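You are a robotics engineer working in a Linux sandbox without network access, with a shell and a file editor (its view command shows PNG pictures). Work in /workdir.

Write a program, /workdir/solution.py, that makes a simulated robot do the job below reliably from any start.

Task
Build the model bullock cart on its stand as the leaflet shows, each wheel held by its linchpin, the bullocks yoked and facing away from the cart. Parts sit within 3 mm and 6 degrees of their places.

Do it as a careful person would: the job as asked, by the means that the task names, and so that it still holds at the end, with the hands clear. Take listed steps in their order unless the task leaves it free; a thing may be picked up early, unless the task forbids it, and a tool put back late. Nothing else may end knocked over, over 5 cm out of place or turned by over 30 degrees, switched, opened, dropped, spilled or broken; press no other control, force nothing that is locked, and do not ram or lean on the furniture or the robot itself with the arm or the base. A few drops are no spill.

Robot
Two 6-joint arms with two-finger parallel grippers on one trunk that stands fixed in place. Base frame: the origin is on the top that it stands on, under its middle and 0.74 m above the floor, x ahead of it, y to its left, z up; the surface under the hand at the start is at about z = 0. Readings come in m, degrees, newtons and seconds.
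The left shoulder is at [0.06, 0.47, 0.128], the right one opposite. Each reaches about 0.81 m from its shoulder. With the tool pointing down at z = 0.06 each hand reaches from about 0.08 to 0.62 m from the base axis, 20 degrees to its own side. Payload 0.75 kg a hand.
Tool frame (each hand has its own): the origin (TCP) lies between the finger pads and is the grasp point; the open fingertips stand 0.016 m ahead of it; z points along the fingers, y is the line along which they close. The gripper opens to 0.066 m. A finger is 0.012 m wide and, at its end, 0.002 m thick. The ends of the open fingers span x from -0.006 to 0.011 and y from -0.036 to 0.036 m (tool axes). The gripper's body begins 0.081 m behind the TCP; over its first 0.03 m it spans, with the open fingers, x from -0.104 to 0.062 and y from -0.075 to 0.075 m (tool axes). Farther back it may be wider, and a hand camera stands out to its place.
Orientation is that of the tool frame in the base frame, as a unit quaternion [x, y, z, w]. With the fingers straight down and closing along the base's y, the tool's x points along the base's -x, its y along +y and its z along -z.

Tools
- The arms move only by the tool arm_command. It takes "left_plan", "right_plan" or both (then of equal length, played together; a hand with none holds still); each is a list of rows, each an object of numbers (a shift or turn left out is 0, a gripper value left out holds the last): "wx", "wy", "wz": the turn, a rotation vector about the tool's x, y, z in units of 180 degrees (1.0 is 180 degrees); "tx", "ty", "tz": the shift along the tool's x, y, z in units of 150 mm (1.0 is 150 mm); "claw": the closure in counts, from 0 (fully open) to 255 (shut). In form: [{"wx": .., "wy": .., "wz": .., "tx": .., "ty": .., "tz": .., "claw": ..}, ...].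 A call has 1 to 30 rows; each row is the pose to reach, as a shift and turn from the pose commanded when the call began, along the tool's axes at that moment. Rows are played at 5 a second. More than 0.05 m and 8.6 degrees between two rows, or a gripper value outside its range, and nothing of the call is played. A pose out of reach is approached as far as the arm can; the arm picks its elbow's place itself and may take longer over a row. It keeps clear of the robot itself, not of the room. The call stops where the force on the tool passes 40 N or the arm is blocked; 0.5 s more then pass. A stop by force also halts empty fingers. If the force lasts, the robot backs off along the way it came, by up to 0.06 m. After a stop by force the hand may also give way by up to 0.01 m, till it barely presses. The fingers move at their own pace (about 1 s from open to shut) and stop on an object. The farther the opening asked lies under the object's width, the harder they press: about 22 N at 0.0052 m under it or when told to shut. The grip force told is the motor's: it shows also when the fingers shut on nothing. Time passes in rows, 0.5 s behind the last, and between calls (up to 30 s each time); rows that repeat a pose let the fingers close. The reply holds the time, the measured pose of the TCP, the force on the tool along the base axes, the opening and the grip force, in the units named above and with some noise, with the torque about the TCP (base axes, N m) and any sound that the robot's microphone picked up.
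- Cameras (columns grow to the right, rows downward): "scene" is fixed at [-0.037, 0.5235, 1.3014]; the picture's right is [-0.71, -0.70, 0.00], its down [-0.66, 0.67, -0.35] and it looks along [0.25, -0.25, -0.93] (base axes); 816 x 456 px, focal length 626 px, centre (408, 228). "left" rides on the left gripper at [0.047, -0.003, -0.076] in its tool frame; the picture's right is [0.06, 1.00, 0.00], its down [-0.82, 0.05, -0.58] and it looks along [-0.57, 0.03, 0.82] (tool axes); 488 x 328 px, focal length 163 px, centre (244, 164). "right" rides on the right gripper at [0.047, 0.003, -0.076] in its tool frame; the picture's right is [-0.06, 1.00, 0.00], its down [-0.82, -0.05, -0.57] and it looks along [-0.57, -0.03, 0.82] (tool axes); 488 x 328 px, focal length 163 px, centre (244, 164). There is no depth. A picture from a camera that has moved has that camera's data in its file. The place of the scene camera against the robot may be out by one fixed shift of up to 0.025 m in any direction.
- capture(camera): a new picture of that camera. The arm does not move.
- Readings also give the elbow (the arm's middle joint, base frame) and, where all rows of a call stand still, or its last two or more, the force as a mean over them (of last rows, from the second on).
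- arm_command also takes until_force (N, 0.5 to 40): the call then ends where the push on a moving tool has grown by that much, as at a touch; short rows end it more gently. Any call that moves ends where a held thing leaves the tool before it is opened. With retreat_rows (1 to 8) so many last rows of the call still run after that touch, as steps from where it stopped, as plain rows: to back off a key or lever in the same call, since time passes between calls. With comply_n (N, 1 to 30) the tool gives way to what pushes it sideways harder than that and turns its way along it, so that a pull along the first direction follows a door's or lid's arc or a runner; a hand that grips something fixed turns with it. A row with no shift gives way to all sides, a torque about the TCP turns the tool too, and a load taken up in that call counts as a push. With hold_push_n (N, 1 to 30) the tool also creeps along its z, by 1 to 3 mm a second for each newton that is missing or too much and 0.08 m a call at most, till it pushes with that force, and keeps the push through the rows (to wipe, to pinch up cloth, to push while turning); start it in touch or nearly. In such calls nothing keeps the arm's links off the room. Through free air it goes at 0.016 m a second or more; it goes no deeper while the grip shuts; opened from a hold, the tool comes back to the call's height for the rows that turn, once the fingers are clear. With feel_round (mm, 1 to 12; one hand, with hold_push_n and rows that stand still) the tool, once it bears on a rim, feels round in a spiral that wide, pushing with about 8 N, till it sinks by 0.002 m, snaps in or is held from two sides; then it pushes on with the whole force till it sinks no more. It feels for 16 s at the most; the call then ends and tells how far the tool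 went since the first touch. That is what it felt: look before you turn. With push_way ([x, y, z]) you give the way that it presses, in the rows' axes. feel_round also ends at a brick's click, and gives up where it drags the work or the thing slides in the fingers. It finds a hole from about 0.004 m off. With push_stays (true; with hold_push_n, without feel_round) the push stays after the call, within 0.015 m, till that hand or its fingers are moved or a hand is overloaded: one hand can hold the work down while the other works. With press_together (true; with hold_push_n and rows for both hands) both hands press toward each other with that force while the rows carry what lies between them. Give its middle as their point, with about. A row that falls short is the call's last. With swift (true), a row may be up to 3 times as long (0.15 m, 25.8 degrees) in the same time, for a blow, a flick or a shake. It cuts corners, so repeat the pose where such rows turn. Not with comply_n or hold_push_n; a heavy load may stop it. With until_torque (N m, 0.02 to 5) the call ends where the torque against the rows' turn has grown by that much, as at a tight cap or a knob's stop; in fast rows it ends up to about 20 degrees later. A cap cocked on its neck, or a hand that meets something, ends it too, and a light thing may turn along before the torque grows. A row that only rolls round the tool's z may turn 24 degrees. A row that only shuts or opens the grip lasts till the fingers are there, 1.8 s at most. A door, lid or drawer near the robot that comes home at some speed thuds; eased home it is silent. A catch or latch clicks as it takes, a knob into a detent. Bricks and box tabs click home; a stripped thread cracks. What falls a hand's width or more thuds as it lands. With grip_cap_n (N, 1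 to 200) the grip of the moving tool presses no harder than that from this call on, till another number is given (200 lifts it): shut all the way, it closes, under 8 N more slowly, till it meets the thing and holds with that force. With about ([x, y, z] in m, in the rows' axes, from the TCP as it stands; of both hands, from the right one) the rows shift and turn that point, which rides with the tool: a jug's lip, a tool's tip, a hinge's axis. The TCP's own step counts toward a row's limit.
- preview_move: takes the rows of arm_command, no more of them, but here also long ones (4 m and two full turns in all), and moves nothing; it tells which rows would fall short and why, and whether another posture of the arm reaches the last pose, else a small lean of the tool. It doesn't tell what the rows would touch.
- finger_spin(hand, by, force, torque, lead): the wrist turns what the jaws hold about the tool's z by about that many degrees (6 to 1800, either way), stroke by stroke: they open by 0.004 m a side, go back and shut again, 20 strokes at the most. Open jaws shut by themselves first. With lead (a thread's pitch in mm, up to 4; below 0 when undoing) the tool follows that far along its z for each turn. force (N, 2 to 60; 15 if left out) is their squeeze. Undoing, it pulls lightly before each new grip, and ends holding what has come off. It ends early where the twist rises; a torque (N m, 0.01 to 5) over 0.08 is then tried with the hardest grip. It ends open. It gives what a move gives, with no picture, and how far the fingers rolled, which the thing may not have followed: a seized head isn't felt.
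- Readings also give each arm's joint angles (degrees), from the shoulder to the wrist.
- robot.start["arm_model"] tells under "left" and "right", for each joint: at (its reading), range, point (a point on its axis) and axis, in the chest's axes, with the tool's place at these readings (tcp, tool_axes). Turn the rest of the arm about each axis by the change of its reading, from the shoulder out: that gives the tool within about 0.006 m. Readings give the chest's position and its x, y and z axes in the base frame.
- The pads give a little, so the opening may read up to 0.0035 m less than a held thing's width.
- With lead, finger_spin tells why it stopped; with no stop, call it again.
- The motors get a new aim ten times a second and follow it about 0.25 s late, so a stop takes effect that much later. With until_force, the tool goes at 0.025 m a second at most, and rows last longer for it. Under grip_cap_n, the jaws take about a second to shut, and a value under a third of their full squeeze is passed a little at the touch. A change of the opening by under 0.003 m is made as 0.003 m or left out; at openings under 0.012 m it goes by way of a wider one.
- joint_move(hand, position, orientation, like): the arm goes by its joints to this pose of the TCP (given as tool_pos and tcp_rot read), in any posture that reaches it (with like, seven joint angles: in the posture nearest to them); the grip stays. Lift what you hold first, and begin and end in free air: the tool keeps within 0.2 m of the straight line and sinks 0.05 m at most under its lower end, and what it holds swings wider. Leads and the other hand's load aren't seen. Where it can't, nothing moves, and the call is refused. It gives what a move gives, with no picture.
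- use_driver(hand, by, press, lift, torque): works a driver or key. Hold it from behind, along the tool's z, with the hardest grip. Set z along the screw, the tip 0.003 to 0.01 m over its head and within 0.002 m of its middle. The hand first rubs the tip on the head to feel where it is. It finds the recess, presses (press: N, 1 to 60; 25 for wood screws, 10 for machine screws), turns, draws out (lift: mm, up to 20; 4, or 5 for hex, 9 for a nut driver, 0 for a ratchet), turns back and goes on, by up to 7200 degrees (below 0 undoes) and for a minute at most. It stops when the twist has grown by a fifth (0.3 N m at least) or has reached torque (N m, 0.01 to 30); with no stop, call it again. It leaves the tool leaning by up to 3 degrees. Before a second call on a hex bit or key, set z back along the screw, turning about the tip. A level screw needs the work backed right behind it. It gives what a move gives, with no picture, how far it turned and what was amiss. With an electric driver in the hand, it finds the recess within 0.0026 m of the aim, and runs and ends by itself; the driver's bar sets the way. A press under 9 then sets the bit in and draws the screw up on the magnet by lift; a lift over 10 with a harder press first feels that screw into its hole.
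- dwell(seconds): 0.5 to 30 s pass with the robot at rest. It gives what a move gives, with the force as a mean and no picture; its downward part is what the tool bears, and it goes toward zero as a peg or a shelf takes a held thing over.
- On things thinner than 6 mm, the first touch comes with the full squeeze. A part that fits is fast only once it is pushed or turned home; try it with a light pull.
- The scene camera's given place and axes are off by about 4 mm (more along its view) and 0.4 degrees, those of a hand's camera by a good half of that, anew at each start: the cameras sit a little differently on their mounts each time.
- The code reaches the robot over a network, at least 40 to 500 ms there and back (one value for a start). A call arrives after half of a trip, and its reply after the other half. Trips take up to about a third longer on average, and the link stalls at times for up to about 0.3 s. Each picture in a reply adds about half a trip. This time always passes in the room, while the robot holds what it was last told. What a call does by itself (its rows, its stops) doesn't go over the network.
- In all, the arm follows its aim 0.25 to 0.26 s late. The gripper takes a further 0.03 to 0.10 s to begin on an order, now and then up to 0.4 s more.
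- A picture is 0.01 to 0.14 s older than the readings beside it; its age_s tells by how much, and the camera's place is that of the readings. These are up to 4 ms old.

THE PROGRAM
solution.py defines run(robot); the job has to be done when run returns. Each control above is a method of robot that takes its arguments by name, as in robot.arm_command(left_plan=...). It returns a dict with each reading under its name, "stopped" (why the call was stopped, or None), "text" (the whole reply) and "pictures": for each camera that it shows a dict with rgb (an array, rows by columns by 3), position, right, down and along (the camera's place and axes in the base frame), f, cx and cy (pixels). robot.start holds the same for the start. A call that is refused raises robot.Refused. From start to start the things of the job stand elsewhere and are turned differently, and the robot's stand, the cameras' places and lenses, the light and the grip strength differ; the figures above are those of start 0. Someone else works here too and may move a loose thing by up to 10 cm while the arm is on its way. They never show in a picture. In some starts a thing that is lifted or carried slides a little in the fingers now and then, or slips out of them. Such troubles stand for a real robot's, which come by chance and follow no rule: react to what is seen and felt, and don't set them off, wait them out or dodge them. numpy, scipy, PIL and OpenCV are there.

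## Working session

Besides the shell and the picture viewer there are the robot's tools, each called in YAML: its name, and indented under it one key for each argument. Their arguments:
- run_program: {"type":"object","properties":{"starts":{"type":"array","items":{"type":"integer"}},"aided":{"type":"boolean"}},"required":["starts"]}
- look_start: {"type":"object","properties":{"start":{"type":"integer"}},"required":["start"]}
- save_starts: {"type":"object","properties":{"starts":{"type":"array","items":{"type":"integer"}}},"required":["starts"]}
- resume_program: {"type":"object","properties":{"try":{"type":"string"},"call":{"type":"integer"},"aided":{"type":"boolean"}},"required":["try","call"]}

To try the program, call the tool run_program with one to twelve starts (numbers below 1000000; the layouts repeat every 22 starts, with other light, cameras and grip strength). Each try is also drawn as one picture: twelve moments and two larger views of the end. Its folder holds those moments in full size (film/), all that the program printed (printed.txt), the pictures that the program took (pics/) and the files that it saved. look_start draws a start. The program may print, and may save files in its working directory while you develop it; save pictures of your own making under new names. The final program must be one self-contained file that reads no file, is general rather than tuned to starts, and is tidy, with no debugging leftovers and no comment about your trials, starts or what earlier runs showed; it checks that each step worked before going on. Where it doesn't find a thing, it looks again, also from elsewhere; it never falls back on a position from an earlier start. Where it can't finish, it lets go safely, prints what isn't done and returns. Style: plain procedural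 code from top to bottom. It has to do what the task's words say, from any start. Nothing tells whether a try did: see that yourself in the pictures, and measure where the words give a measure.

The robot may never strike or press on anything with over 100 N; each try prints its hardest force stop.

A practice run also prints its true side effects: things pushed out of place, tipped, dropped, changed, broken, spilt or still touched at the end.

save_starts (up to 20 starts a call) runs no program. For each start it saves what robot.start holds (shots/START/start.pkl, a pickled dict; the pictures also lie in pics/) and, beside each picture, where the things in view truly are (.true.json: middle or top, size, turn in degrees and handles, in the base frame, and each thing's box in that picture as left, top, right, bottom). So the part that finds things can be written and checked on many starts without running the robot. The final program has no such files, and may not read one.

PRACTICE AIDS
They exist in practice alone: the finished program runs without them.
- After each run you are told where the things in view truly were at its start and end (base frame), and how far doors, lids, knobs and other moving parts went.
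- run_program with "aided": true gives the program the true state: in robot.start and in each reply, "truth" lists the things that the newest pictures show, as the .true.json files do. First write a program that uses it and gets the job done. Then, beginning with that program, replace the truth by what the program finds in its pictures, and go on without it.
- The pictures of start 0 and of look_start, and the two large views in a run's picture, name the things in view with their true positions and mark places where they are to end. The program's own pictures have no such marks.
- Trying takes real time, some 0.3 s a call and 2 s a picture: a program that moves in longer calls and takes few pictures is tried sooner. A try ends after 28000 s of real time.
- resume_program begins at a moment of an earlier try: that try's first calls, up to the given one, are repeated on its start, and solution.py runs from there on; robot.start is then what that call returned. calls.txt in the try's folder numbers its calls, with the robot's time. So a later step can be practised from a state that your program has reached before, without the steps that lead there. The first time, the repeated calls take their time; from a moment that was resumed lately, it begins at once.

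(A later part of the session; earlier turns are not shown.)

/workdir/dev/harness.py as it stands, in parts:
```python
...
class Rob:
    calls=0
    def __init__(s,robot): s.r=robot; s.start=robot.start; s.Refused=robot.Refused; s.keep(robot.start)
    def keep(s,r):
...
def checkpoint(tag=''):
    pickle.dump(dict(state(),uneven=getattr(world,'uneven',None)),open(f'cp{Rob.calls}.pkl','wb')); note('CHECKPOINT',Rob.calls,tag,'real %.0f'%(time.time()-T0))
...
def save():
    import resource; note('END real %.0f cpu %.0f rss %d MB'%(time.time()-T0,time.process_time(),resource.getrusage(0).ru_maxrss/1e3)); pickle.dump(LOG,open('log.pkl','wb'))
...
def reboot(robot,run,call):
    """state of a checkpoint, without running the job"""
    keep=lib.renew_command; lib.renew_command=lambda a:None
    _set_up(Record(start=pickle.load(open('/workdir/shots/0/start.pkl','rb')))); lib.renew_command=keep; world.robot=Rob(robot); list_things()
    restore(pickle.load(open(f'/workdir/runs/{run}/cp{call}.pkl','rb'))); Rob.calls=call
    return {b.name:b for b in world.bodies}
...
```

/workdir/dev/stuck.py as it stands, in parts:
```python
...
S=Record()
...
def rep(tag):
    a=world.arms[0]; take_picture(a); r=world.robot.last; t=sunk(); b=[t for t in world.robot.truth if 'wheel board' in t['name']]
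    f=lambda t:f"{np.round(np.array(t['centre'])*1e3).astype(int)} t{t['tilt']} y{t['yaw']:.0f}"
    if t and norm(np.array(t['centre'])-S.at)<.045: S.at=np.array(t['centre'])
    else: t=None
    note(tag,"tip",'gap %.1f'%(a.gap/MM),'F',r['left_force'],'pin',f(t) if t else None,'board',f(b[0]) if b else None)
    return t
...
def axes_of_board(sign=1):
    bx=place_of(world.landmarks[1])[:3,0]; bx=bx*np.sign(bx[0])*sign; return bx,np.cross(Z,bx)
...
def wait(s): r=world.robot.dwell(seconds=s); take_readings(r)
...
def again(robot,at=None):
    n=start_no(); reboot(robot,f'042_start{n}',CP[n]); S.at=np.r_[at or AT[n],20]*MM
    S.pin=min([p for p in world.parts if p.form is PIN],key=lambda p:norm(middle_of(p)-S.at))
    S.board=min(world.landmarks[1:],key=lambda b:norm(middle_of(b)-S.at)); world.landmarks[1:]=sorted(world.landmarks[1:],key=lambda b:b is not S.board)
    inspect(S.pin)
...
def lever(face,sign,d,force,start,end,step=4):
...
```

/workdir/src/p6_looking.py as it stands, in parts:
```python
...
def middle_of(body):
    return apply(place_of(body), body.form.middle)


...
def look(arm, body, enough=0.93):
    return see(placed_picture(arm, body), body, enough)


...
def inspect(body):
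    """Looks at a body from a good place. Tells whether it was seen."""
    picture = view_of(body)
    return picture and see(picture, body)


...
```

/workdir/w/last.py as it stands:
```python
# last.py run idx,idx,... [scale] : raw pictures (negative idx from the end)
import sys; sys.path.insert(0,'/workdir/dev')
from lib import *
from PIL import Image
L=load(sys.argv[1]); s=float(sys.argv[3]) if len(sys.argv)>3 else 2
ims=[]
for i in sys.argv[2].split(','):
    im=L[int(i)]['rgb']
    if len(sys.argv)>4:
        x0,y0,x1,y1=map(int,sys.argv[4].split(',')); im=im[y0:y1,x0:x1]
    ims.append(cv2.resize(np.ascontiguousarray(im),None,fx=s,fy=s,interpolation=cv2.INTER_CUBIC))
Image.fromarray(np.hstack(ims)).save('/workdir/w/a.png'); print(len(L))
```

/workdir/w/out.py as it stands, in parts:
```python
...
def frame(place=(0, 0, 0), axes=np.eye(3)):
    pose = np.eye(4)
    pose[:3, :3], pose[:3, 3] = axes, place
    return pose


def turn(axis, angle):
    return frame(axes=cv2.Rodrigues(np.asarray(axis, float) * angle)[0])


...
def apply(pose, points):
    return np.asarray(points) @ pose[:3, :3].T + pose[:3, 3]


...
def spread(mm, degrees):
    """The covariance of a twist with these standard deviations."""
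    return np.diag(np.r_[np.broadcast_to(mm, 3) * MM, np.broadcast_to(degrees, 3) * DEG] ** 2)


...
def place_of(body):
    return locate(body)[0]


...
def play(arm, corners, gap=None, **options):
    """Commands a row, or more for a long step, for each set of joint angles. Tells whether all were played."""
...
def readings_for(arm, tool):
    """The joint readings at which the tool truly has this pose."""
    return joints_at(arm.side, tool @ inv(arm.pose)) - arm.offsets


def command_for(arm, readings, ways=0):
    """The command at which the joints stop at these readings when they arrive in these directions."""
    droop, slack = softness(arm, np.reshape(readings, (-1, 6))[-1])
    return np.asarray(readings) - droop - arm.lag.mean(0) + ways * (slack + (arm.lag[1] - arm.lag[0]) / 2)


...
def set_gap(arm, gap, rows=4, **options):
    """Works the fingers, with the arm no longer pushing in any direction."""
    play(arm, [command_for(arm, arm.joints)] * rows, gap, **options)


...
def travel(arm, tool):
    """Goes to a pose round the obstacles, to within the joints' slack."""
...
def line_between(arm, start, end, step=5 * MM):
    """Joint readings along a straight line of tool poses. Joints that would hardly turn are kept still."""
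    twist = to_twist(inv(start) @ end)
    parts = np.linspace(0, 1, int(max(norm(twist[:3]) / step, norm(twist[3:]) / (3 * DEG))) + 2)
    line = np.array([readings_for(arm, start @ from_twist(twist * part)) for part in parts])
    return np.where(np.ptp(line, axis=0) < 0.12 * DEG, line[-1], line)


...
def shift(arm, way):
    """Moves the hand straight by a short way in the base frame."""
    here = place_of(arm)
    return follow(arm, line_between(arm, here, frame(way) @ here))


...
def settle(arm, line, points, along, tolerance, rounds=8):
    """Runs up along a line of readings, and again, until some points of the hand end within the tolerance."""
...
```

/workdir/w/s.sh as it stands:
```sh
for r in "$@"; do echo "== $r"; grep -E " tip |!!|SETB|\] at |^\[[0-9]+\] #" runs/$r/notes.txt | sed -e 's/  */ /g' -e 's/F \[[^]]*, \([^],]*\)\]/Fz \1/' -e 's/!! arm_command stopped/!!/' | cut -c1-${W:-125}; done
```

```bash
cd /workdir && cat src/p8_actions.py; sed -n 1,135p src/p7_planning.py
```

```text
# ---------------------------------------------------------------- taking, passing and seating a part

FINGERTIPS = np.array([TIP]) * MM


def watch(arm, size, watcher=None):
    """Measures how the part lies in the hand, with the hand's own camera and perhaps the other's."""
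    part = arm.held
    if arm.gap < 0.8 * MM:
        lose(arm)
        raise Loss("the %s has slipped out of the fingers" % part.name)
    disturb(part, size)
    before = part.pose  # dev
    seen = watcher and look(watcher, part)
    seen = look(arm, part, 0 if seen else 0.65) or seen
    slid = to_twist(frame(-TIP * MM) @ part.pose @ inv(before) @ frame(TIP * MM)) * U6  # dev
    if norm(slid[:3]) > 2 or norm(slid[3:]) > 5: note("SLID", part.name, slid, -place_of(arm)[2, :3])  # dev
    return seen


def confirm(body):
    """Makes sure of where a thing is, and looks for it if it is not where it was."""
    if body.known and (inspect(body) or inspect(body)):
        return
    say("looking for", body.name)
    if body in world.parts and np.hypot(*misfit(body)[:2]) < body.depth + 2 * STAND_OFF:
        put_in_seat(body)
        if inspect(body) and inspect(body):
            return attach(body, None)
    find(body, [])
    inspect(body)


def close_on(arm, part, grip, way):
    """Brings the open hand in along a way to a grip on the part, and shuts it."""
    def tool(out):
        return frame(way * out) @ place_of(part) @ grip.tool

    set_gap(arm, opening(grip))
    travel(arm, tool(1.3))
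    if look(arm, part) is False:
        raise Setback("the %s is not where it was" % part.name)
    try:
        settle(arm, line_between(arm, tool(1.3), tool(0.8)), FINGERTIPS, 0.6, 1.5 * MM, 3)
        if look(arm, part) is False:
            raise Setback("the %s is not where it was" % part.name)
        for _ in range(3):
            line = line_between(arm, tool(0.9), tool(0))
            if off_line(arm, line, FINGERTIPS, 0.8) < 1.1 * MM:
                break
            settle(arm, line, FINGERTIPS, 0.8, 0.7 * MM, 5)
            look(arm, part)
        note("at grip", to_twist(inv(tool(0)) @ place_of(arm)) * U6)
        set_gap(arm, 0)
        note("gap", arm.gap / MM, grip.width / MM)
        spare = 0.3 * MM if part.parent in world.arms else 3 * MM
        if not -min(5 * MM, 1.2 * MM + 0.14 * grip.width) < arm.gap - grip.width < spare:
            set_gap(arm, opening(grip))
            raise Setback("the fingers missed the " + part.name)
    except Setback:
        shift(arm, way)
        disturb(part, 1)
        raise
    attach(part, arm)
    arm.held = part


def let_go(arm, way):
    """Opens the fingers a little and draws them off along a way; upward, at first by the shoulder alone."""
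    set_gap(arm, arm.gap + LET_GO + 1 * MM)
    arm.held = None
    if unit(way)[2] > 0.99:
        follow(arm, arm.joints - np.outer((0, 5, 10, 14), dip(arm, place_of(arm))))
    return shift(arm, way)


def set_down(arm):
    """Lays what a hand holds on a free place, to be found again later."""
    park(arm.other)
    for tool in resting_places(arm, arm.held):
        if travel_to_any(arm, [frame(25 * MM * Z) @ tool]):
            follow(arm, line_between(arm, place_of(arm), tool))
            lose(arm)
            let_go(arm, 30 * MM * Z)
            return
    raise Setback("no place to lay down the " + arm.held.name)


def pick(part):
    way = Z * 28 * MM
    arm, grip = plan_pick(part, way)
    park(arm.other)
    close_on(arm, part, grip, way)
    if is_on_axle(part):
        part.goal = nearest_seat(part)
        push_home(arm, part, line_between(arm, place_of(arm), tool_for(part, -1 * MM), 2.5 * MM), None)
        release(arm, part, None)
    else:
        shift(arm, way)
        watch(arm, 1.2)
        note("lifted", to_twist(inv(grip.tool) @ inv(part.pose)) * U6, arm.gap / MM)


def hand_over(giver, part, grip):
    taker, places = giver.other, meeting_places(giver, part, grip)
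    if not len(places):
        raise Setback("no place to pass the " + part.name)
    park(taker)
    travel(giver, places[0] @ inv(part.pose))
    watch(giver, 0.5)
    inspect(part)
    back = -(places[0] @ grip.tool)[:3, 2] * 25 * MM
    close_on(taker, part, grip, back)
    if not let_go(giver, -place_of(giver)[:3, 2] * 35 * MM):
        set_gap(giver, 0)
        attach(part, giver)
        giver.held = part
        let_go(taker, back)
        raise Setback("the hands caught on each other")
    watch(taker, 1.2, giver)
    note("passed", to_twist(inv(grip.tool) @ inv(part.pose)) * U6, taker.gap / MM)


def tool_for(part, out):
    """The pose of the hand that holds a part when that is so far out of its seat."""
    return place_of(part.base) @ frame(part.way * out) @ part.goal @ inv(part.pose)


def show(arm, part):
    """Holds a part out in the open, where the other hand's camera measures how it lies in the fingers."""
    seated = tool_for(part, 0)
    about = frame(-apply(seated @ part.pose, part.form.middle))
    tools = frame((0.3, 0.17 * SHOULDER[arm.side][1], 0.18)) @ np.array(ROUND) @ about @ seated
    costs = strain(arm, tools) + 0.4 * abs(joints_at(arm.side, tools) - joints_at(arm.side, seated)).max(1)
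    park(arm.other)
    travel_to_any(arm, tools[cheapest(costs, 4)])
    watch(arm, 0.5)
    seen = 0
    for attempt in range(5):
        if inspect(part):
            seen += 1
        elif not seen:
            watch(arm, attempt)
        note("shown", seen, vagueness(part, arm, part.feet) / MM)
        if seen and vagueness(part, arm, part.feet) < part.tolerance * (0.7 + 0.3 * seen):
            break
    park(arm.other)
    if not seen:
        raise Setback("the %s cannot be made out in the hand" % part.name)


def way_in(arm, part, spare):
    """Lines of readings: one that ends just before the seat, and one on from there a little way into it."""
    if part.way[2] == 0:
        before = tool_for(part, part.depth + (3 + spare) * MM)
        return (line_between(arm, tool_for(part, part.depth + STAND_OFF), before, 3 * MM),
                line_between(arm, before, tool_for(part, part.depth - 13 * MM), 2.5 * MM))
    # Going down by the shoulder alone leaves the other joints where they have settled.
    tool = tool_for(part, part.depth - 0.7 * MM)
    rim, down = readings_for(arm, tool), dip(arm, tool)
    heights = np.r_[part.kind.hover, np.arange(part.kind.hover - 5, -1, -3.3) + 5][:-1]
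    return rim - np.outer(np.r_[heights, 5] + spare, down), rim + np.outer((-4, -2, 0, 1.5, 3), down)


def aim(arm, part, watcher):
    """Brings a part to rest just before its seat. Gives the line on which it is to go in."""
    for attempt in range(10):
        watch(arm, 0.05, watcher)
        before, inside = way_in(arm, part, 0 if attempt else 4)
        feet, doubt = apply(part.pose, part.feet), vagueness(part, arm, part.feet)
        note("aim", off_line(arm, before, feet, 0.1) / MM, "doubt", doubt / MM, vagueness(part, part.base, part.feet) / MM, np.array(misfit(part)) * U6[1:4])
        if max(world.stand.misses, part.base.misses) > 1:
            raise Setback("the %s is not where it was" % part.base.name)
        if part.misses > 2 + part.tries or doubt > (0.8 + 0.2 * part.tries) * MM + 1.5 * part.tolerance:
            raise Setback("the %s has shifted in the fingers" % part.name)
        tolerance = part.tolerance * min(1 + 0.2 * attempt, 2)
        if attempt == 9 or attempt and off_line(arm, before, feet, 0.1) < 1.15 * tolerance:
            return inside
        settle(arm, before, feet, 0.1, tolerance * (1 if attempt else 3))


def jog(part):
    """Allows for a touch having moved the stand and the part's base."""
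    disturb(world.stand, 0.4)
    if part.base is world.bed:
        disturb(world.bed, 0.4)


def push_home(arm, part, line, watcher):
    """Moves a part along a line, and on into its seat for as long as it follows. Gives how far out it stays."""
    before = min(misfit(part)[0], part.depth)
    for overshoot in (0, 1, 2, 2):
        follow(arm, line)
        jog(part)
        watch(arm, 0.4, watcher)
        out = misfit(part)[0]
        note("entered", np.array(misfit(part)) * U6[1:4], "hand", to_twist(inv(tool_for(part, 0)) @ place_of(arm)) * U6)
        if out < 1.5 * MM or out > before - 1.3 * MM and (part.way[2] or out > part.depth / 2):
            break
        before, end = out, 0.5 * MM if part.way[2] else -overshoot * MM
        line = line_between(arm, place_of(arm), tool_for(part, end), 2.5 * MM)
    return out


def put_in_seat(part):
    put(part, part.seat if part.form is PIN else nearest_seat(part), spread(0.25, 0.6), part.base)
    disturb(part, 1 if part.form is PIN else 0.4)


def check(part, seen=None):
    """Looks at a part until it is clear whether it sits in its place. No single view decides against it."""
    ayes = noes = 0
    for _ in range(7):
        if seen and is_seated(part):
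            ayes += 1
            if ayes > noes and vagueness(part, part.base, [part.form.middle]) < (0.45 + 0.15 * ayes) * MM:
                break
        elif seen is not None:
            noes += 1
            if noes > ayes + 1:
                break
            put_in_seat(part)
        seen = inspect(part)
        note("inspected", seen, np.array(misfit(part)) * U6[1:4], vagueness(part, part.base, [part.form.middle]) / MM)
    part.done = ayes > noes and is_seated(part)
    part.askew = part.done and part.form is PIN and not straighten(part)


def rest_on_base(part):
    """Lets a part ride with its base, allowing for it to sink the rest of the way."""
    sink = np.r_[part.way * misfit(part)[0], 0, 0, 0]
    attach(part, part.base)
    if part.form is PIN:
        put_in_seat(part)
    disturb(part, 0.6)
    loosen(part, own_doubt(part, np.outer(sink, sink), place_of(part.base)))


def release(arm, part, watcher):
    rest_on_base(part)
    let_go(arm, Z * 20 * MM)
    jog(part)
    seen = any([look(camera, part) for camera in (arm, watcher) if camera]) or None
    note("released", seen, np.array(misfit(part)) * U6[1:4], vagueness(part, part.base, [part.form.middle]) / MM)
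    check(part, seen)
    if not part.done:
        attach(part, None)
        raise Setback("the %s is not in its place" % part.name)


def seat(arm, part, goal):
    part.goal = goal
    show(arm, part)
    travel(arm, tool_for(part, part.depth + STAND_OFF))
    watch(arm, 0.1)
    arm.bound_for = [tool_for(part, part.depth * k) for k in (0, 0.5, 1)]
    views = good_views(arm.other, part, (0.12, 0.2), arm.bound_for[-1] @ inv(place_of(arm)))
    watcher = arm.other if travel_to_any(arm.other, views) else None
    arm.bound_for = []
    checkpoint("standoff")
    for attempt in range(3):
        # After a miss the aim is scattered a little, in case it has a steady error.
        scatter = 0.15 * MM * min(attempt + part.tries, 4)
        part.goal = frame(np.cross(part.way, world.chance.normal(size=3)) * scatter) @ goal
        out = push_home(arm, part, aim(arm, part, watcher), watcher)
        if out < 0.53 * part.depth:
            return release(arm, part, watcher)
        say("miss", part.name, out / MM)
        shift(arm, place_of(part.base)[:3, :3] @ part.way * (part.depth + 10 * MM - out))
        jog(part)
        disturb(part, 0.2)
    raise Setback("the %s does not go in" % part.name)


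# ---------------------------------------------------------------- the parts and how they may be held


def grips(point, closing, toward, width, leans, depth, cost=0.0, spare=14, play=1.0):
    """Ways to pinch a point, so far behind the fingertips, with the tool leaning about the closing line."""
    found = []
    for lean, s in itertools.product(leans, SIDES):
        ahead = apply(turn(closing, lean * DEG), toward)
        axes = np.c_[np.cross(s * closing, ahead), s * closing, ahead]
        tool = frame(np.array(point) * MM, axes) @ frame((depth * Z - TIP) * MM)
        found.append(Record(tool=tool, pinch=(TIP - depth * Z) * MM, width=width * MM, spare=spare * MM,
                            cost=cost, play=play))
    return found


def opening(grip):
    return min(grip.width + grip.spare, FULL_GAP)


ROUND = [turn(Z, angle * DEG) for angle in range(0, 360, 15)]
HALF_TURN = [frame(), turn(Z, np.pi)]
UP, OVER, DOWN = (0, 0, 0), (90, 0, 0), (180, 0, 0)
LEANS = range(-60, 61, 15)

# twins: turns after which a part looks the same. rests: turns (degrees) in which it may lie.
# feet: points that enter its seat first. depth: how far they go in. tolerance: how well they are aimed.
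# hover: from how far above the seat it is lowered. All in millimetres.
KINDS = {
    "wheel": Record(
        twins=ROUND + [turn(Y, np.pi) @ spin for spin in ROUND], rests=[UP, OVER],
        feet=[(0, 0, 0)], depth=35.5, tolerance=0.7, hover=0,
        grips=grips((0, 36.5, 0), Z, -Y, 5.2, [0], 23.5, 0, 17) + grips((0, 0, 7), Y, -Z, 20.5, [0], 3, 1.5, 10)),
    "pin": Record(
        twins=ROUND, rests=[UP, OVER, DOWN], feet=[(0, 0, 0)], depth=12.5, tolerance=0.3, hover=38,
        grips=grips((0, 0, 29), Y, -Z, 11.5, [0, 15, 30], 6, 0, 10)
        + grips((0, 0, 29), Y, -Z, 11.5, [45, 55], 3, 0.5, 9)
        + grips((0, 0, 29), Y, -Z, 11.5, [70, 90, 105], 2.6, 0.3, 8)
        + grips((0, 0, 14), Y, -Z, 5.5, [70, 90, 110], 3.3, 0.5, 8, 0.6)
        + [grip for x in (-2.5, 0, 2.5) for grip in grips((x, 0, 18.5), Z, Y, 37, [0], 3, 1 + abs(x) / 8, 10, 0.3)]),
    "bullock": Record(
        twins=[frame()], rests=[UP, OVER, (-90, 0, 0)],
        feet=[(-30, 0, 0), (30, 0, 0)], depth=8, tolerance=0.27, hover=15,
        grips=grips((-8, 0, 52), Y, -Z, 25.5, LEANS, 6) + grips((10, 0, 52), Y, -Z, 23, [0, 15, 30, 45, 60], 5, 0.7)
        + grips((-18, 0, 52), Y, -Z, 23, [0, -15, -30, -45, -60], 5, 0.7)
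        + [grip for s in SIDES for grip in grips((-8, 0, 52), unit(Y + 0.25 * s * Z), unit(0.25 * s * Y - Z), 26,
                                                 range(-30, 31, 15), 8, 0.8)
           + grips((-8, 0, 52), Z, s * Y, 33, [-20, 0, 20], 5, 1.5) + grips((0, 0, 4), X, s * Y, 59, [0], 4, 2)]),
    "bed": Record(
        twins=[frame()], rests=[UP, DOWN], feet=[(x, 0, 0) for x in PEGS_X], depth=11.5, tolerance=0.45, hover=22,
        grips=grips((-14, 0, 7), Y, -Z, 56, LEANS, 5) + grips((25, 0, 7), Y, -Z, 11.8, [0, 30, 60], 5, 1.5)
        + [grip for x in (-30, -50, -70, -90) for grip in grips((x, 0, 5), Y, Z, 56, [0], 4, 1.5)]
        + [grip for s in SIDES for grip in grips((-50, 24 * s, 6), Z, -s * Y, 12, [0], 12, 2)]),
    "rail": Record(
        twins=HALF_TURN, rests=[UP, OVER], feet=[(-42, 0, 0), (42, 0, 0)], depth=8, tolerance=0.27, hover=15,
        grips=[grip for x in (0, 13, 26, 38) for grip in grips((x, 0, 40), Y, -Z, 4.7, LEANS, 9, x / 50)]
        + [grip for x in (-25, 25) for grip in grips((x, 0, 21.4), Z, Y, 42.5, [0], 1, 1, 10)]),
    "doll": Record(
        twins=ROUND, rests=[UP, OVER], feet=[(0, 0, 0)], depth=8, tolerance=0.5, hover=15,
        grips=grips((0, 0, 21), Y, -Z, 14, [0, 15, 30, 45, 60], 4) + grips((0, 0, 18), Y, -Z, 14, [75, 90], 3.5, 0.3)
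        + grips((0, 0, 7), Y, -Z, 14, [90, 110], 3.5, 0.5)),
    "yoke": Record(
        twins=HALF_TURN + [frame(10 * MM * Z) @ turn(axis, np.pi) for axis in (X, Y)], rests=[UP, (0, 90, 0)],
        feet=[(0, 0, 0)], depth=14, tolerance=0.45, hover=15,
        grips=grips((0, 0, 6), X, -Z, 13, [0, 15, 30, 45], 4) + grips((0, 25, 6), X, -Z, 13, LEANS, 4, 0.5)
        + grips((0, 30, 5), Z, X, 10, [-30, 0, 30], 4, 1)),
}


def new_part(name, kind, form, base, place, way=Z):
    """A part with its seat on a base; way is the direction in which it would come off."""
    part = new_thing(name, form, KINDS[kind].twins, KINDS[kind].rests)
    part.kind, part.base, part.way = KINDS[kind], base, way
    part.done, part.askew, part.tries = False, False, 0
    part.seat = frame(np.array(place) * MM) @ turn(X, np.pi / 2 if kind == "wheel" else 0)
    part.feet, part.depth = np.array(part.kind.feet) * MM, part.kind.depth * MM
    part.tolerance = part.kind.tolerance * MM
    part.blind = np.array([blindness(part, grip) for grip in part.kind.grips])
    return part


def blindness(part, grip):
    """A cost for a grip with which the hand's own camera cannot tell where the part's feet are."""
    arm = world.arms[0]
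    view = inv(grip.tool @ arm.camera.pose)
    slope = outline(arm.lens, part.form, view, [(hand_shape(grip.width), inv(arm.camera.pose))]).slope
    carry = adjoint(grip.tool @ frame(TIP * MM))
    doubt = inv(inv(carry @ SLIPPED @ carry.T) + slope.T @ slope / (1 + len(slope) / 50))
    feet = [adjoint(frame(-foot))[:2] for foot in part.feet]
    return 0.8 * np.log1p(max(np.trace(foot @ doubt @ foot.T) for foot in feet) ** 0.5 / part.tolerance)


def list_things():
    """The things of the job; the parts come in the leaflet's order."""
    stand, world.leaflet = new_thing("stand", STAND), new_thing("leaflet", LEAFLET)
    world.landmarks = [stand, new_thing("first board", BOARD, HALF_TURN), new_thing("second board", BOARD, HALF_TURN)]
    sides = (("left", 1), ("right", -1))
    parts = [new_part(side + " wheel", "wheel", WHEEL, stand, (AXLE_X, 44.3 * s, AXLE_Z), s * Y) for side, s in sides]
    parts += [new_part(side + " linchpin", "pin", PIN, stand, (AXLE_X, PIN_Y * s, 50.5)) for side, s in sides]
    parts += [new_part(coat + " bullock", "bullock", bullock(coat), stand, (72, y, 8))
              for coat, y in (("white", -32), ("black", 32))]
    bed = new_part("bed", "bed", BED, stand, (0, 0, 68))
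    parts += [bed] + [new_part(side + " rail", "rail", RAIL, bed, (-75, 22 * s, 4)) for side, s in sides]
    parts += [new_part("doll", "doll", DOLL, bed, (-14, 0, 4)), new_part("yoke", "yoke", YOKE, bed, (YOKE_X, 0, 12))]
    world.stand, world.bed, world.parts = stand, bed, parts


def nearest_seat(part):
    pose, seats = relative(part.base, part)[0], part.seat @ part.twins
    return seats[(seats[:, :3, :3] * pose[:3, :3]).sum((1, 2)).argmax()]


def misfit(part):
    """How far a part is out of its seat along its way and across it, and by what angle it is turned."""
    pose, seat = relative(part.base, part)[0], nearest_seat(part)
    off = apply(pose, part.form.middle) - apply(seat, part.form.middle)
    turned = to_twist(inv(seat) @ pose)[3:]
    out = off @ part.way
    return out, norm(off - out * part.way), norm(turned[:2] if len(part.twins) >= len(ROUND) else turned)


def is_seated(part):
    out, across, angle = misfit(part)
    if part.form is PIN:
        return bool(abs(out) < 2.4 * MM and across < 3.5 * MM and angle < 14 * DEG)
    return bool(max(abs(out), across) < 2.4 * MM and angle < max(4.8 * DEG, 3 * MM / part.form.radius))


def is_on_axle(part):
    out, across, _ = misfit(part)
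    return part.way[2] == 0 and abs(out) < part.depth - 3 * MM and across < 4 * MM


# ---------------------------------------------------------------- planning
```

```bash
cd /workdir && cat >> dev/stuck.py <<'E'
def true_state(sign):
    """tilt and centre from the truth, in the board's foot frame"""
    t=rep('state')
    if not t: inspect(S.pin); t=rep('state')
    return t['tilt'],np.array(t['centre'])
def press(sign,tilt,c,gap=5,steps=8,over=2,h=32,lean=0):
    a=world.arms[0]; bx,by=axes_of_board(sign); F=frame(np.r_[c[:2],.014],np.c_[bx,by,Z])
    u=lambda t:np.array([np.sin(t*DEG),0,np.cos(t*DEG)]); n=lambda t:np.array([np.cos(t*DEG),0,-np.sin(t*DEG)])
    P=(-5.8*u(tilt)+2.75*n(tilt))*(1,0,0)
    rim=lambda t:P+21.4*u(t)-(2.75+np.sqrt(36-gap**2/4))*n(t)
    def T(t,up=0): return F@frame((rim(t)+Z*up)*MM)@turn(Y,lean*DEG)@frame(np.zeros(3),np.c_[-X,Y,-Z]*(sign,sign,1))@frame(-TIP*MM)
    put(S.pin,F@frame(P*MM)@turn(Y,tilt*DEG)@frame(np.array([-2.75,0,-12.7])*MM),spread(1,2))
    set_gap(a,gap*MM); travel(a,T(tilt,30)); look(a,S.pin)
    settle(a,line_between(a,T(tilt,25),T(tilt,4)),FINGERTIPS,1,.7*MM,4); rep('over')
    last=a.joints
    for t in np.linspace(tilt,90,steps+1):
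        q=readings_for(a,T(t,-over)); ways=np.sign(q-last)*(abs(q-last)>.002); last=q
        c=command_for(a,q,ways)
        ok=play(a,[c,c]); at=apply(inv(T(t))@place_of(a),TIP*MM)/MM-TIP
        rep(f'{t:.0f} off {at.round(1)}')
        if not ok: break
    shift(a,Z*.04); set_gap(a,.04); rep('off')
E
sed -i 's/^    note(tag,"tip",.*/    note(tag,"tip","gap %.1f"%(a.gap\/MM),"F",np.round(r["left_force"]).astype(int),"pin",f(t) if t else None,"board",f(b[0]) if b else None)/' dev/stuck.py
cat > solution.py <<'E'
import sys; sys.path.insert(0,'/workdir/dev')
from stuck import *
def run(robot):
  try:
    again(robot); lever('near',1,15,20,0,40,5); checkpoint('levered'); t,c=true_state(1); press(1,t,c); true_state(1)
  finally: save()
E
```

```text
(no output)
```

resume_program:
  try: "042_start8"
  call: 131
  aided: true

```text
start 8: the program ran to its end; ended at 342 s after 63 calls; force stops 4, the hardest at 40 N; side effects: none; picture: runs/045_start8/film.png
truly, at the start (base frame, m): cart stand middle [0.313, 0.203, 0.04], turned -95.0 degrees; cart wheel middle [0.397, 0.523, 0.044], turned 1.0 degrees; brass linchpin middle [0.31, 0.524, 0.02], turned -15.0 degrees; cart side rail middle [0.4, -0.089, 0.026], turned -84.0 degrees; cart wheel middle [0.399, 0.448, 0.044], turned 1.0 degrees; brass linchpin middle [0.258, 0.465, 0.023], turned -89.0 degrees; cart side rail middle [0.406, -0.144, 0.026], turned -84.0 degrees; white toy bullock middle [0.39, 0.368, 0.047], turned -89.0 degrees; black toy bullock middle [0.393, -0.03, 0.047], turned -84.0 degrees; cart bed middle [0.322, 0.028, 0.035], turned -84.0 degrees; cart yoke middle [0.252, -0.11, 0.027], turned -84.0 degrees; green peg doll middle [0.382, 0.611, 0.021], turned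 -102.0 degrees; cart body board middle [0.326, -0.052, 0.011], turned -84.0 degrees; green cloth middle [0.388, -0.278, 0.024], its own corners [[0.388, -0.267, 0.001], [0.304, -0.326, 0.002], [0.439, -0.246, 0.033], [0.515, -0.295, 0.001]], 17% lying open; cart leaflet middle [0.603, 0.141, 0.133], turned -90.0 degrees; cart wheel board middle [0.339, 0.447, 0.007], turned -89.0 degrees
truly, at the end (base frame, m): cart stand middle [0.313, 0.203, 0.04], turned -95.0 degrees; cart wheel middle [0.373, 0.153, 0.057], turned -5.0 degrees; brass linchpin middle [0.317, 0.527, 0.019], turned -52.0 degrees; cart side rail middle [0.4, -0.089, 0.026], turned -84.0 degrees; cart wheel middle [0.382, 0.241, 0.057], turned 174.0 degrees; brass linchpin middle [0.277, 0.472, 0.023], turned -92.0 degrees; cart side rail middle [0.406, -0.144, 0.026], turned -84.0 degrees; white toy bullock middle [0.398, 0.363, 0.047], turned -95.0 degrees; black toy bullock middle [0.393, -0.03, 0.047], turned -84.0 degrees; cart bed middle [0.322, 0.028, 0.035], turned -84.0 degrees; cart yoke middle [0.252, -0.11, 0.027], turned -84.0 degrees; cart wheel board middle [0.355, 0.446, 0.007], turned -94.0 degrees; yellow plug middle [0.259, -0.434, 0.02], turned -90.0 degrees; yellow plug middle [0.259, -0.392, 0.02], turned -90.0 degrees; green plug middle [0.259, -0.476, 0.02], turned -90.0 degrees; white plug middle [0.259, 0.704, 0.02], turned -90.0 degrees
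```

```bash
cd /workdir && W=150 sh w/s.sh 045_start8
```

```text
== 045_start8
[133] #strain [np.float64(0.0), np.float64(0.0), np.float64(0.0)] clear [np.float64(1.5), np.float64(1.5)] [ 7.59 22.35 20.17 4.88 87.25 5.59]
[139] before tip gap 2.7 F [1 1 6] pin [311 524 20] t1 y-15 board [339 447 7] t0 y-89
[141] 0 piv [-16.2 -0.5 -0.3] tip gap 2.7 F [2 0 4] pin [311 524 20] t1 y-15 board [339 447 7] t0 y-89
[143] 0 piv [-16.8 -0.6 -0.8] tip gap 2.7 F [-1 0 3] pin [311 524 20] t1 y-15 board [339 447 7] t0 y-89
[145] 5 piv [-16.8 -0.5 -1.3] tip gap 2.9 F [-9 -2 10] pin [311 524 20] t1 y-15 board [339 447 7] t0 y-89
[147] 10 piv [-16.7 -0.7 -1.2] tip gap 2.9 F [-10 -3 14] pin [311 524 20] t0 y-15 board [339 447 7] t0 y-89
[149] 15 piv [-17.1 -0.3 -1.2] tip gap 2.9 F [-9 -3 14] pin [311 524 20] t4 y-15 board [339 447 7] t0 y-89
[150] !! in row 2 (left hand): the force on the tool passed its limit at 40 N (the readings are from after the stop); the commanded pose is now the me
[152] 20 piv [-18.6 -0.9 -0.8] tip gap 2.7 F [-1 -1 -2] pin [312 524 20] t9 y-15 board [339 447 7] t0 y-89
[153] !! in row 2 (left hand): the force on the tool passed its limit at 40 N (the readings are from after the stop); the commanded pose is now the me
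[155] 25 piv [-18.5 0.2 -1.5] tip gap 2.7 F [ 7 1 -1] pin [314 524 20] t14 y-16 board [340 447 7] t0 y-89
[157] 30 piv [-19.3 0.3 -1.2] tip gap 2.7 F [-14 -1 16] pin [315 524 20] t19 y-16 board [341 446 7] t0 y-89
[159] 35 piv [-21.5 0.7 0.3] tip gap 2.7 F [-9 -2 1] pin [315 525 20] t23 y-17 board [342 447 7] t0 y-90
[160] !! in row 2 (left hand): the force on the tool passed its limit at 40 N (the readings are from after the stop); the commanded pose is now the me
[162] 40 piv [-22.9 1.5 2.9] tip gap 2.5 F [-3 0 2] pin [316 524 20] t16 y-17 board [345 446 7] t0 y-91
[165] off tip gap 39.7 F [ 2 0 -2] pin [317 524 20] t23 y-18 board [345 446 7] t0 y-91
[166] state tip gap 39.7 F [ 2 0 -2] pin [317 524 20] t24 y-18 board [345 446 7] t0 y-91
[173] over tip gap 5.3 F [ 2 -1 5] pin [319 525 20] t41 y-22 board [345 446 7] t0 y-91
[175] 24 off [0.6 0.3 1.7] tip gap 5.3 F [2 0 6] pin [319 525 20] t43 y-21 board [345 446 7] t0 y-91
[177] 32 off [1.9 0.7 3.5] tip gap 5.3 F [-6 -2 0] pin [319 525 20] t43 y-21 board [345 446 7] t0 y-91
[179] 40 off [1.7 1.4 2.9] tip gap 5.3 F [-8 -2 1] pin [319 525 20] t44 y-23 board [345 446 7] t0 y-91
[181] 49 off [1.4 1.9 2.9] tip gap 5.3 F [-8 -1 1] pin [319 525 20] t46 y-23 board [345 446 7] t0 y-91
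[183] 57 off [2.1 2. 2.6] tip gap 5.3 F [-9 -3 1] pin [320 525 20] t47 y-22 board [345 446 7] t0 y-91
[185] 65 off [1.2 2.8 2.6] tip gap 5.3 F [-7 -2 1] pin [322 525 20] t53 y-28 board [346 447 7] t0 y-91
[187] 74 off [1. 1.8 2.2] tip gap 5.3 F [-6 -2 -1] pin [324 525 19] t63 y-13 board [349 446 7] t0 y-92
[188] !! in row 2 (left hand): the force on the tool passed its limit at 40 N (the readings are from after the stop); the commanded pose is now the me
[190] 82 off [-1.9 1.8 -1.8] tip gap 5.3 F [-2 -1 0] pin [322 526 19] t68 y-23 board [354 444 7] t0 y-93
[193] off tip gap 40.3 F [-3 0 0] pin [317 527 19] t59 y-52 board [355 446 7] t0 y-94
[194] state tip gap 40.3 F [-3 0 0] pin [317 527 19] t58 y-50 board [355 446 7] t0 y-94
```

```bash
cd /workdir && grep -E "pin \[[^]]*\] t(6[0-9]|[7-9][0-9]|1[0-9][0-9]) " runs/0[23]*/notes.txt runs/04*/notes.txt | sed 's/  */ /g' | cut -c1-170 | head -20; python3 -c "import mujoco" 2>&1; python3 w/last.py 045_start8 -1,-2,-4 2 130,60,360,260
```

```text
runs/028_start1/notes.txt:[34] closed hand z 42.3 gap 11.7 F [5.5, 2.2, -0.1] linchpin [211. 528. 21.] t1 y-164.0 | linchpin [192. 403. 6.] t90 y-180.0 | el board [340. 4
runs/028_start1/notes.txt:[36] lift hand z 44.1 gap 11.3 F [1.2, -3.5, -4.3] linchpin [204. 527. 20.] t0 y-165.0 | linchpin [185. 403. 6.] t90 y180.0 | el board [333. 446
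runs/028_start1/notes.txt:[39] lift hand z 45.2 gap 0.0 F [0.0, 0.6, -1.0] linchpin [197. 524. 20.] t1 y-164.0 | linchpin [159. 404. 6.] t90 y175.0 | el board [328. 446. 
runs/028_start1/notes.txt:[41] dwell hand z 45.2 gap 0.0 F [-0.3, 0.6, 0.3] linchpin [197. 524. 20.] t1 y-164.0 | linchpin [159. 404. 6.] t90 y175.0 | el board [328. 446.
runs/028_start1/notes.txt:[44] twist hand z 45.1 gap 0.0 F [0.1, 0.1, -2.7] linchpin [197. 524. 20.] t1 y-164.0 | linchpin [159. 404. 6.] t90 y175.0 | el board [328. 446.
runs/028_start1/notes.txt:[47] twist hand z 44.6 gap 0.0 F [0.0, -1.0, -2.8] linchpin [197. 524. 20.] t1 y-164.0 | linchpin [159. 404. 6.] t90 y175.0 | el board [328. 446
runs/028_start1/notes.txt:[50] twist hand z 44.6 gap 0.0 F [-3.4, 0.1, -1.1] linchpin [197. 524. 20.] t1 y-164.0 | linchpin [159. 404. 6.] t90 y175.0 | el board [328. 446
runs/028_start1/notes.txt:[53] twist hand z 44.8 gap 0.0 F [2.0, 0.0, -1.0] linchpin [197. 524. 20.] t1 y-164.0 | linchpin [159. 404. 6.] t90 y175.0 | el board [328. 446.
runs/028_start1/notes.txt:[55] open hand z 44.7 gap 20.0 F [-0.2, 0.2, 3.2] linchpin [197. 524. 20.] t1 y-164.0 | linchpin [159. 404. 6.] t90 y175.0 | el board [328. 446.
runs/028_start14/notes.txt:[31] closed hand z 39.2 gap 11.2 F [1.3, 3.9, -0.7] linchpin [236. 608. 6.] t90 y-137.0 | linchpin [217. 465. 20.] t1 y97.0 | el board [333. 44
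runs/028_start14/notes.txt:[33] lift hand z 41.6 gap 11.2 F [0.5, -1.4, -12.1] linchpin [236. 608. 6.] t90 y-137.0 | linchpin [215. 466. 20.] t0 y96.0 | el board [331. 44
runs/028_start14/notes.txt:[35] lift hand z 44.0 gap 10.9 F [1.8, 0.6, -11.2] linchpin [236. 608. 6.] t90 y-137.0 | linchpin [214. 467. 20.] t0 y96.0 | el board [329. 445
runs/028_start14/notes.txt:[37] dwell hand z 44.0 gap 10.9 F [0.9, 0.5, -5.6] linchpin [236. 608. 6.] t90 y-137.0 | linchpin [214. 467. 20.] t1 y93.0 | el board [328. 439
runs/028_start14/notes.txt:[40] twist hand z 45.2 gap 0.0 F [0.2, -0.5, -2.9] linchpin [236. 608. 6.] t90 y-137.0 | linchpin [209. 476. 20.] t1 y90.0 | el board [322. 443
runs/028_start14/notes.txt:[43] twist hand z 44.3 gap 0.0 F [2.9, -0.9, -2.0] linchpin [236. 608. 6.] t90 y-137.0 | linchpin [206. 476. 20.] t0 y91.0 | el board [319. 443
runs/028_start14/notes.txt:[46] twist hand z 45.0 gap 0.0 F [-1.5, -1.1, 0.5] linchpin [236. 608. 6.] t90 y-137.0 | linchpin [205. 476. 20.] t1 y91.0 | el board [318. 444
runs/028_start14/notes.txt:[49] twist hand z 44.3 gap 0.0 F [-3.1, -1.0, 0.3] linchpin [236. 608. 6.] t90 y-137.0 | linchpin [205. 475. 20.] t0 y91.0 | el board [318. 444
runs/028_start14/notes.txt:[51] open hand z 44.1 gap 20.1 F [2.8, -1.2, -4.5] linchpin [236. 608. 6.] t90 y-137.0 | linchpin [205. 475. 20.] t0 y91.0 | el board [318. 444
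runs/028_start17/notes.txt:[31] closed hand z 38.9 gap 11.2 F [-0.5, 2.3, -0.1] linchpin [206. 531. 20.] t1 y-178.0 | linchpin [245. 398. 20.] t90 y130.0 | el board [309.
runs/028_start17/notes.txt:[33] lift hand z 41.2 gap 11.7 F [1.6, 0.5, -10.4] linchpin [205. 531. 20.] t0 y-178.0 | linchpin [241. 396. 20.] t90 y124.0 | el board [307. 4
28
```

View /workdir/w/a.png

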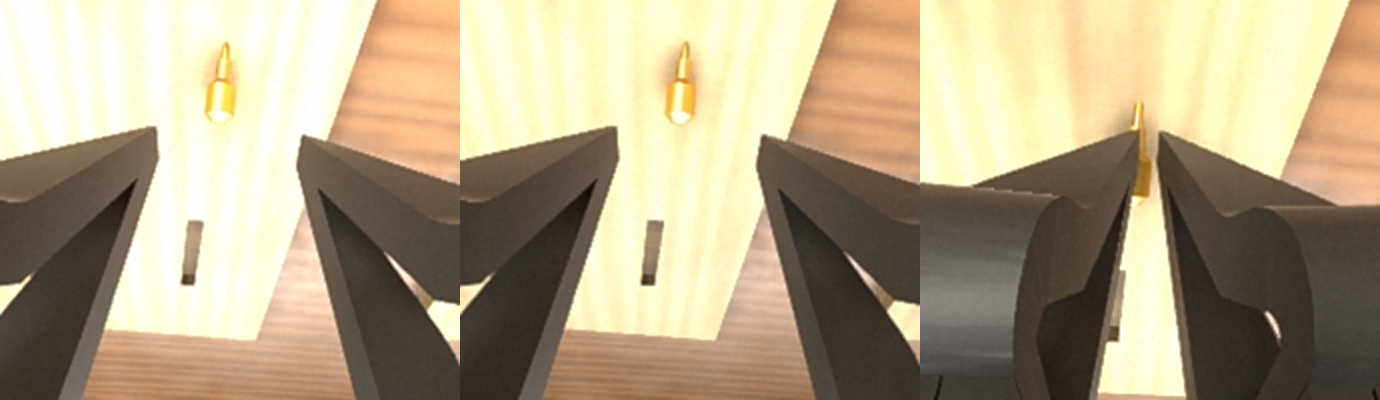

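```bash
cd /workdir && cat >> dev/stuck.py <<'E'
def later(robot,run,call,at):
    reboot(robot,run,call); S.at=np.r_[at,20]*MM
    S.pin=min([p for p in world.parts if p.form is PIN],key=lambda p:norm(middle_of(p)-S.at))
    S.board=min(world.landmarks[1:],key=lambda b:norm(middle_of(b)-S.at)); world.landmarks[1:]=sorted(world.landmarks[1:],key=lambda b:b is not S.board)
def tap(sign,tilt,c,down,forward,gap=4,across=False,step=2,lean=0,ahead=2):
    a=world.arms[0]; bx,by=axes_of_board(sign); F=frame(c,np.c_[bx,by,Z])
    u=lambda t:np.array([np.sin(t*DEG),0,np.cos(t*DEG)]); n=lambda t:np.array([np.cos(t*DEG),0,-np.sin(t*DEG)])
    rim=15.6*u(tilt)-np.sqrt(36-gap**2/4)*n(tilt)+X*ahead
    R=np.c_[Y,X,-Z] if across else np.c_[-X,Y,-Z]*(sign,sign,1)
    def T(d): return F@frame((rim-Z*d+X*forward*max(d,0))*MM)@turn(Y,lean*DEG)@frame(np.zeros(3),R)@frame(-TIP*MM)
    put(S.pin,F@turn(Y,tilt*DEG)@frame(np.array([0,0,-18.5])*MM),spread(1,2))
    set_gap(a,gap*MM)
    if norm(place_of(a)[:3,3]-T(-25)[:3,3])>.02 or place_of(a)[:3,0]@T(0)[:3,0]<.9: travel(a,T(-30))
    look(a,S.pin); settle(a,line_between(a,T(-28),T(-10)),FINGERTIPS,1,1*MM,3); rep('over')
    for d in np.arange(0,down+.1,step):
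        q=readings_for(a,T(d)); c=command_for(a,q,np.sign(q-readings_for(a,T(d-1))))
        ok=play(a,[c,c]); at=apply(inv(T(d))@place_of(a),TIP*MM)/MM-TIP
        rep(f'{d:.0f} off {at.round(1)}')
        if not ok: break
    wait(1); rep('waited')
    shift(a,Z*.035); set_gap(a,.03)
E
cat > solution.py <<'E'
import sys; sys.path.insert(0,'/workdir/dev')
from stuck import *
def run(robot):
  try:
    later(robot,'045_start8',165,(317,524))
    for k in range(4):
        t,c=true_state(1); checkpoint('tap')
        if t>85: break
        tap(1,t,c,12,.3,step=3)
    true_state(1); checkpoint('end')
  finally: save()
E
```

```text
(no output)
```

resume_program:
  try: "045_start8"
  call: 165
  aided: true

```text
start 8: the program crashed; ended at 309 s after 1 calls; force stops 3, the hardest at 40 N; side effects: none; picture: runs/046_start8/film.png
truly, at the start (base frame, m): cart stand middle [0.313, 0.203, 0.04], turned -95.0 degrees; cart wheel middle [0.397, 0.523, 0.044], turned 1.0 degrees; brass linchpin middle [0.31, 0.524, 0.02], turned -15.0 degrees; cart side rail middle [0.4, -0.089, 0.026], turned -84.0 degrees; cart wheel middle [0.399, 0.448, 0.044], turned 1.0 degrees; brass linchpin middle [0.258, 0.465, 0.023], turned -89.0 degrees; cart side rail middle [0.406, -0.144, 0.026], turned -84.0 degrees; white toy bullock middle [0.39, 0.368, 0.047], turned -89.0 degrees; black toy bullock middle [0.393, -0.03, 0.047], turned -84.0 degrees; cart bed middle [0.322, 0.028, 0.035], turned -84.0 degrees; cart yoke middle [0.252, -0.11, 0.027], turned -84.0 degrees; green peg doll middle [0.382, 0.611, 0.021], turned -102.0 degrees; cart body board middle [0.326, -0.052, 0.011], turned -84.0 degrees; green cloth middle [0.388, -0.278, 0.024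], its own corners [[0.388, -0.267, 0.001], [0.304, -0.326, 0.002], [0.439, -0.246, 0.033], [0.515, -0.295, 0.001]], 17% lying open; cart leaflet middle [0.603, 0.141, 0.133], turned -90.0 degrees; cart wheel board middle [0.339, 0.447, 0.007], turned -89.0 degrees
truly, at the end (base frame, m): cart stand middle [0.313, 0.203, 0.04], turned -95.0 degrees; cart wheel middle [0.373, 0.153, 0.057], turned -5.0 degrees; brass linchpin middle [0.317, 0.524, 0.02], turned -19.0 degrees; cart side rail middle [0.4, -0.089, 0.026], turned -84.0 degrees; cart wheel middle [0.382, 0.241, 0.057], turned 174.0 degrees; brass linchpin middle [0.265, 0.466, 0.023], turned -90.0 degrees; cart side rail middle [0.406, -0.144, 0.026], turned -84.0 degrees; white toy bullock middle [0.393, 0.366, 0.047], turned -91.0 degrees; black toy bullock middle [0.393, -0.03, 0.047], turned -84.0 degrees; cart bed middle [0.322, 0.028, 0.035], turned -84.0 degrees; cart yoke middle [0.252, -0.11, 0.027], turned -84.0 degrees; cart wheel board middle [0.345, 0.446, 0.007], turned -91.0 degrees; yellow plug middle [0.259, -0.434, 0.02], turned -90.0 degrees; yellow plug middle [0.259, -0.392, 0.02], turned -90.0 degrees; white plug middle [0.259, 0.704, 0.02], turned -90.0 degrees; green plug middle [0.259, -0.476, 0.02], turned -90.0 degrees
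Traceback (most recent call last):
  File "solution.py", line 7, in run
    t,c=true_state(1); checkpoint('tap')
        ~~~~~~~~~~^^^
  File "/workdir/dev/stuck.py", line 81, in true_state
    t=rep('state')
  File "/workdir/dev/stuck.py", line 11, in rep
    note(tag,"tip","gap %.1f"%(a.gap/MM),"F",np.round(r["left_force"]).astype(int),"pin",f(t) if t else None,"board",f(b[0]) if b else None)
                                                      ~^^^^^^^^^^^^^^
TypeError: 'function' object is not subscriptable
```

```bash
cd /workdir && W=110 sh w/s.sh 046_start8
```

```text
== 046_start8
```

```bash
cd /workdir && sed -i 's/s.Refused=robot.Refused; s.keep(robot.start)/s.Refused=robot.Refused; s.keep(robot.start); s.last=robot.start/' dev/harness.py
```

```text
(no output)
```

resume_program:
  try: "045_start8"
  call: 165
  aided: true

```text
start 8: the program crashed; ended at 386 s after 63 calls; force stops 1, the hardest at 40 N; side effects: none; picture: runs/047_start8/film.png
truly, at the start (base frame, m): cart stand middle [0.313, 0.203, 0.04], turned -95.0 degrees; cart wheel middle [0.397, 0.523, 0.044], turned 1.0 degrees; brass linchpin middle [0.31, 0.524, 0.02], turned -15.0 degrees; cart side rail middle [0.4, -0.089, 0.026], turned -84.0 degrees; cart wheel middle [0.399, 0.448, 0.044], turned 1.0 degrees; brass linchpin middle [0.258, 0.465, 0.023], turned -89.0 degrees; cart side rail middle [0.406, -0.144, 0.026], turned -84.0 degrees; white toy bullock middle [0.39, 0.368, 0.047], turned -89.0 degrees; black toy bullock middle [0.393, -0.03, 0.047], turned -84.0 degrees; cart bed middle [0.322, 0.028, 0.035], turned -84.0 degrees; cart yoke middle [0.252, -0.11, 0.027], turned -84.0 degrees; green peg doll middle [0.382, 0.611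, 0.021], turned -102.0 degrees; cart body board middle [0.326, -0.052, 0.011], turned -84.0 degrees; green cloth middle [0.388, -0.278, 0.024], its own corners [[0.388, -0.267, 0.001], [0.304, -0.326, 0.002], [0.439, -0.246, 0.033], [0.515, -0.295, 0.001]], 17% lying open; cart leaflet middle [0.603, 0.141, 0.133], turned -90.0 degrees; cart wheel board middle [0.339, 0.447, 0.007], turned -89.0 degrees
truly, at the end (base frame, m): cart stand middle [0.313, 0.203, 0.04], turned -95.0 degrees; cart wheel middle [0.373, 0.153, 0.057], turned -5.0 degrees; cart side rail middle [0.4, -0.089, 0.026], turned -84.0 degrees; cart wheel middle [0.382, 0.241, 0.057], turned 174.0 degrees; brass linchpin middle [0.267, 0.46, 0.023], turned -90.0 degrees; cart side rail middle [0.406, -0.144, 0.026], turned -84.0 degrees; white toy bullock middle [0.396, 0.36, 0.047], turned -91.0 degrees; black toy bullock middle [0.393, -0.03, 0.047], turned -84.0 degrees; cart bed middle [0.322, 0.028, 0.035], turned -84.0 degrees; cart yoke middle [0.252, -0.11, 0.027], turned -84.0 degrees; green peg doll middle [0.382, 0.611, 0.021], turned -102.0 degrees; cart wheel board middle [0.347, 0.439, 0.007], turned -91.0 degrees; yellow plug middle [0.259, -0.434, 0.02], turned -90.0 degrees; yellow plug middle [0.259, -0.392, 0.02], turned -90.0 degrees; green plug middle [0.259, -0.476, 0.02], turned -90.0 degrees; white plug middle [0.259, 0.704, 0.02], turned -90.0 degrees
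Traceback (most recent call last):
  File "solution.py", line 7, in run
    t,c=true_state(1); checkpoint('tap')
        ~~~~~~~~~~^^^
  File "/workdir/dev/stuck.py", line 83, in true_state
    return t['tilt'],np.array(t['centre'])
           ~^^^^^^^^
TypeError: 'NoneType' object is not subscriptable
```

```bash
cd /workdir && W=110 sh w/s.sh 047_start8
```

```text
== 047_start8
[166] state tip gap 39.7 F [ 2 0 -3] pin [317 524 20] t26 y-19 board [345 446 7] t0 y-91
[171] over tip gap 3.2 F [2 1 5] pin [318 524 20] t34 y-19 board [345 446 7] t0 y-91
[173] 0 off [ 0.2 -0.7 -0.8] tip gap 3.2 F [ 1 -1 5] pin [318 525 20] t36 y-20 board [345 446 7] t0 y-91
[175] 3 off [-0.2 0.3 -0.6] tip gap 3.2 F [1 1 5] pin [319 525 20] t39 y-20 board [345 446 7] t0 y-91
[177] 6 off [-0.3 0.1 -0.4] tip gap 3.2 F [2 2 4] pin [319 525 20] t41 y-21 board [345 446 7] t0 y-91
[179] 9 off [-0.3 0.2 -0.4] tip gap 3.2 F [1 0 6] pin [319 525 20] t43 y-23 board [345 446 7] t0 y-91
[181] 12 off [-0.4 0.2 -1. ] tip gap 3.2 F [1 1 4] pin [319 524 20] t45 y-21 board [345 446 7] t0 y-91
[183] waited tip gap 3.2 F [2 0 5] pin [320 525 20] t48 y-23 board [345 446 7] t0 y-91
[186] state tip gap 30.2 F [-1 -1 -2] pin [320 525 20] t52 y-24 board [345 447 7] t0 y-91
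[192] over tip gap 4.6 F [2 0 5] pin [321 526 19] t58 y-14 board [345 447 7] t0 y-91
[194] 0 off [-0.6 -0.7 0.6] tip gap 4.6 F [2 0 5] pin [321 526 19] t58 y-12 board [345 447 7] t0 y-91
[196] 3 off [-0. -0.3 1.2] tip gap 4.6 F [1 0 4] pin [321 526 19] t59 y-11 board [345 447 7] t0 y-91
[197] !! in row 2 (left hand): the force on the tool passed its limit at 40 N (the readings are from after the
[199] 6 off [0.1 3. 0.8] tip gap 4.6 F [0 3 2] pin [315 524 19] t67 y-21 board [346 444 7] t0 y-91
[201] waited tip gap 4.7 F [1 0 7] pin [306 524 19] t65 y-20 board [346 443 7] t0 y-91
[204] state tip gap 29.6 F [-1 0 1] pin [300 522 20] t52 y-10 board [346 442 7] t0 y-91
[210] over tip gap 3.2 F [1 1 5] pin [300 523 20] t57 y-11 board [346 442 7] t0 y-91
[212] 0 off [-0.1 -0.2 0.3] tip gap 3.2 F [2 0 4] pin [300 523 19] t58 y-15 board [346 442 7] t0 y-91
[214] 3 off [ 0.2 -0.1 -0.4] tip gap 3.2 F [0 1 5] pin [300 523 19] t58 y-12 board [346 442 7] t0 y-91
[216] 6 off [0.1 0.3 0. ] tip gap 3.2 F [1 2 6] pin [296 522 19] t65 y-15 board [346 441 7] t0 y-91
[218] 9 off [ 0.9 0.3 -0.8] tip gap 3.2 F [2 1 5] pin None board [347 439 7] t0 y-91
[220] 12 off [ 0.4 -0.1 -0.3] tip gap 3.2 F [2 0 5] pin None board [347 439 7] t0 y-91
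[222] waited tip gap 3.2 F [1 0 5] pin None board [347 439 7] t0 y-91
[225] state tip gap 30.2 F [-3 -1 -2] pin None board [347 439 7] t0 y-91
[228] state tip gap 30.2 F [-10 -3 -1] pin None board [347 439 7] t0 y-91
```

```bash
cd /workdir && python3 w/last.py 047_start8 -7,-6,-5,-2,-1 1 90,0,400,328; tail -n 12 runs/047_start8/calls.txt | cut -c1-150
```

```text
28
217 373.3 s arm_command
218 373.6 s capture
219 374.9 s arm_command
220 375.2 s capture
221 377.2 s dwell
222 377.5 s capture
223 380.4 s arm_command
224 382.1 s arm_command
225 382.4 s capture
226 384.6 s arm_command
227 385.0 s capture
228 385.7 s capture
```

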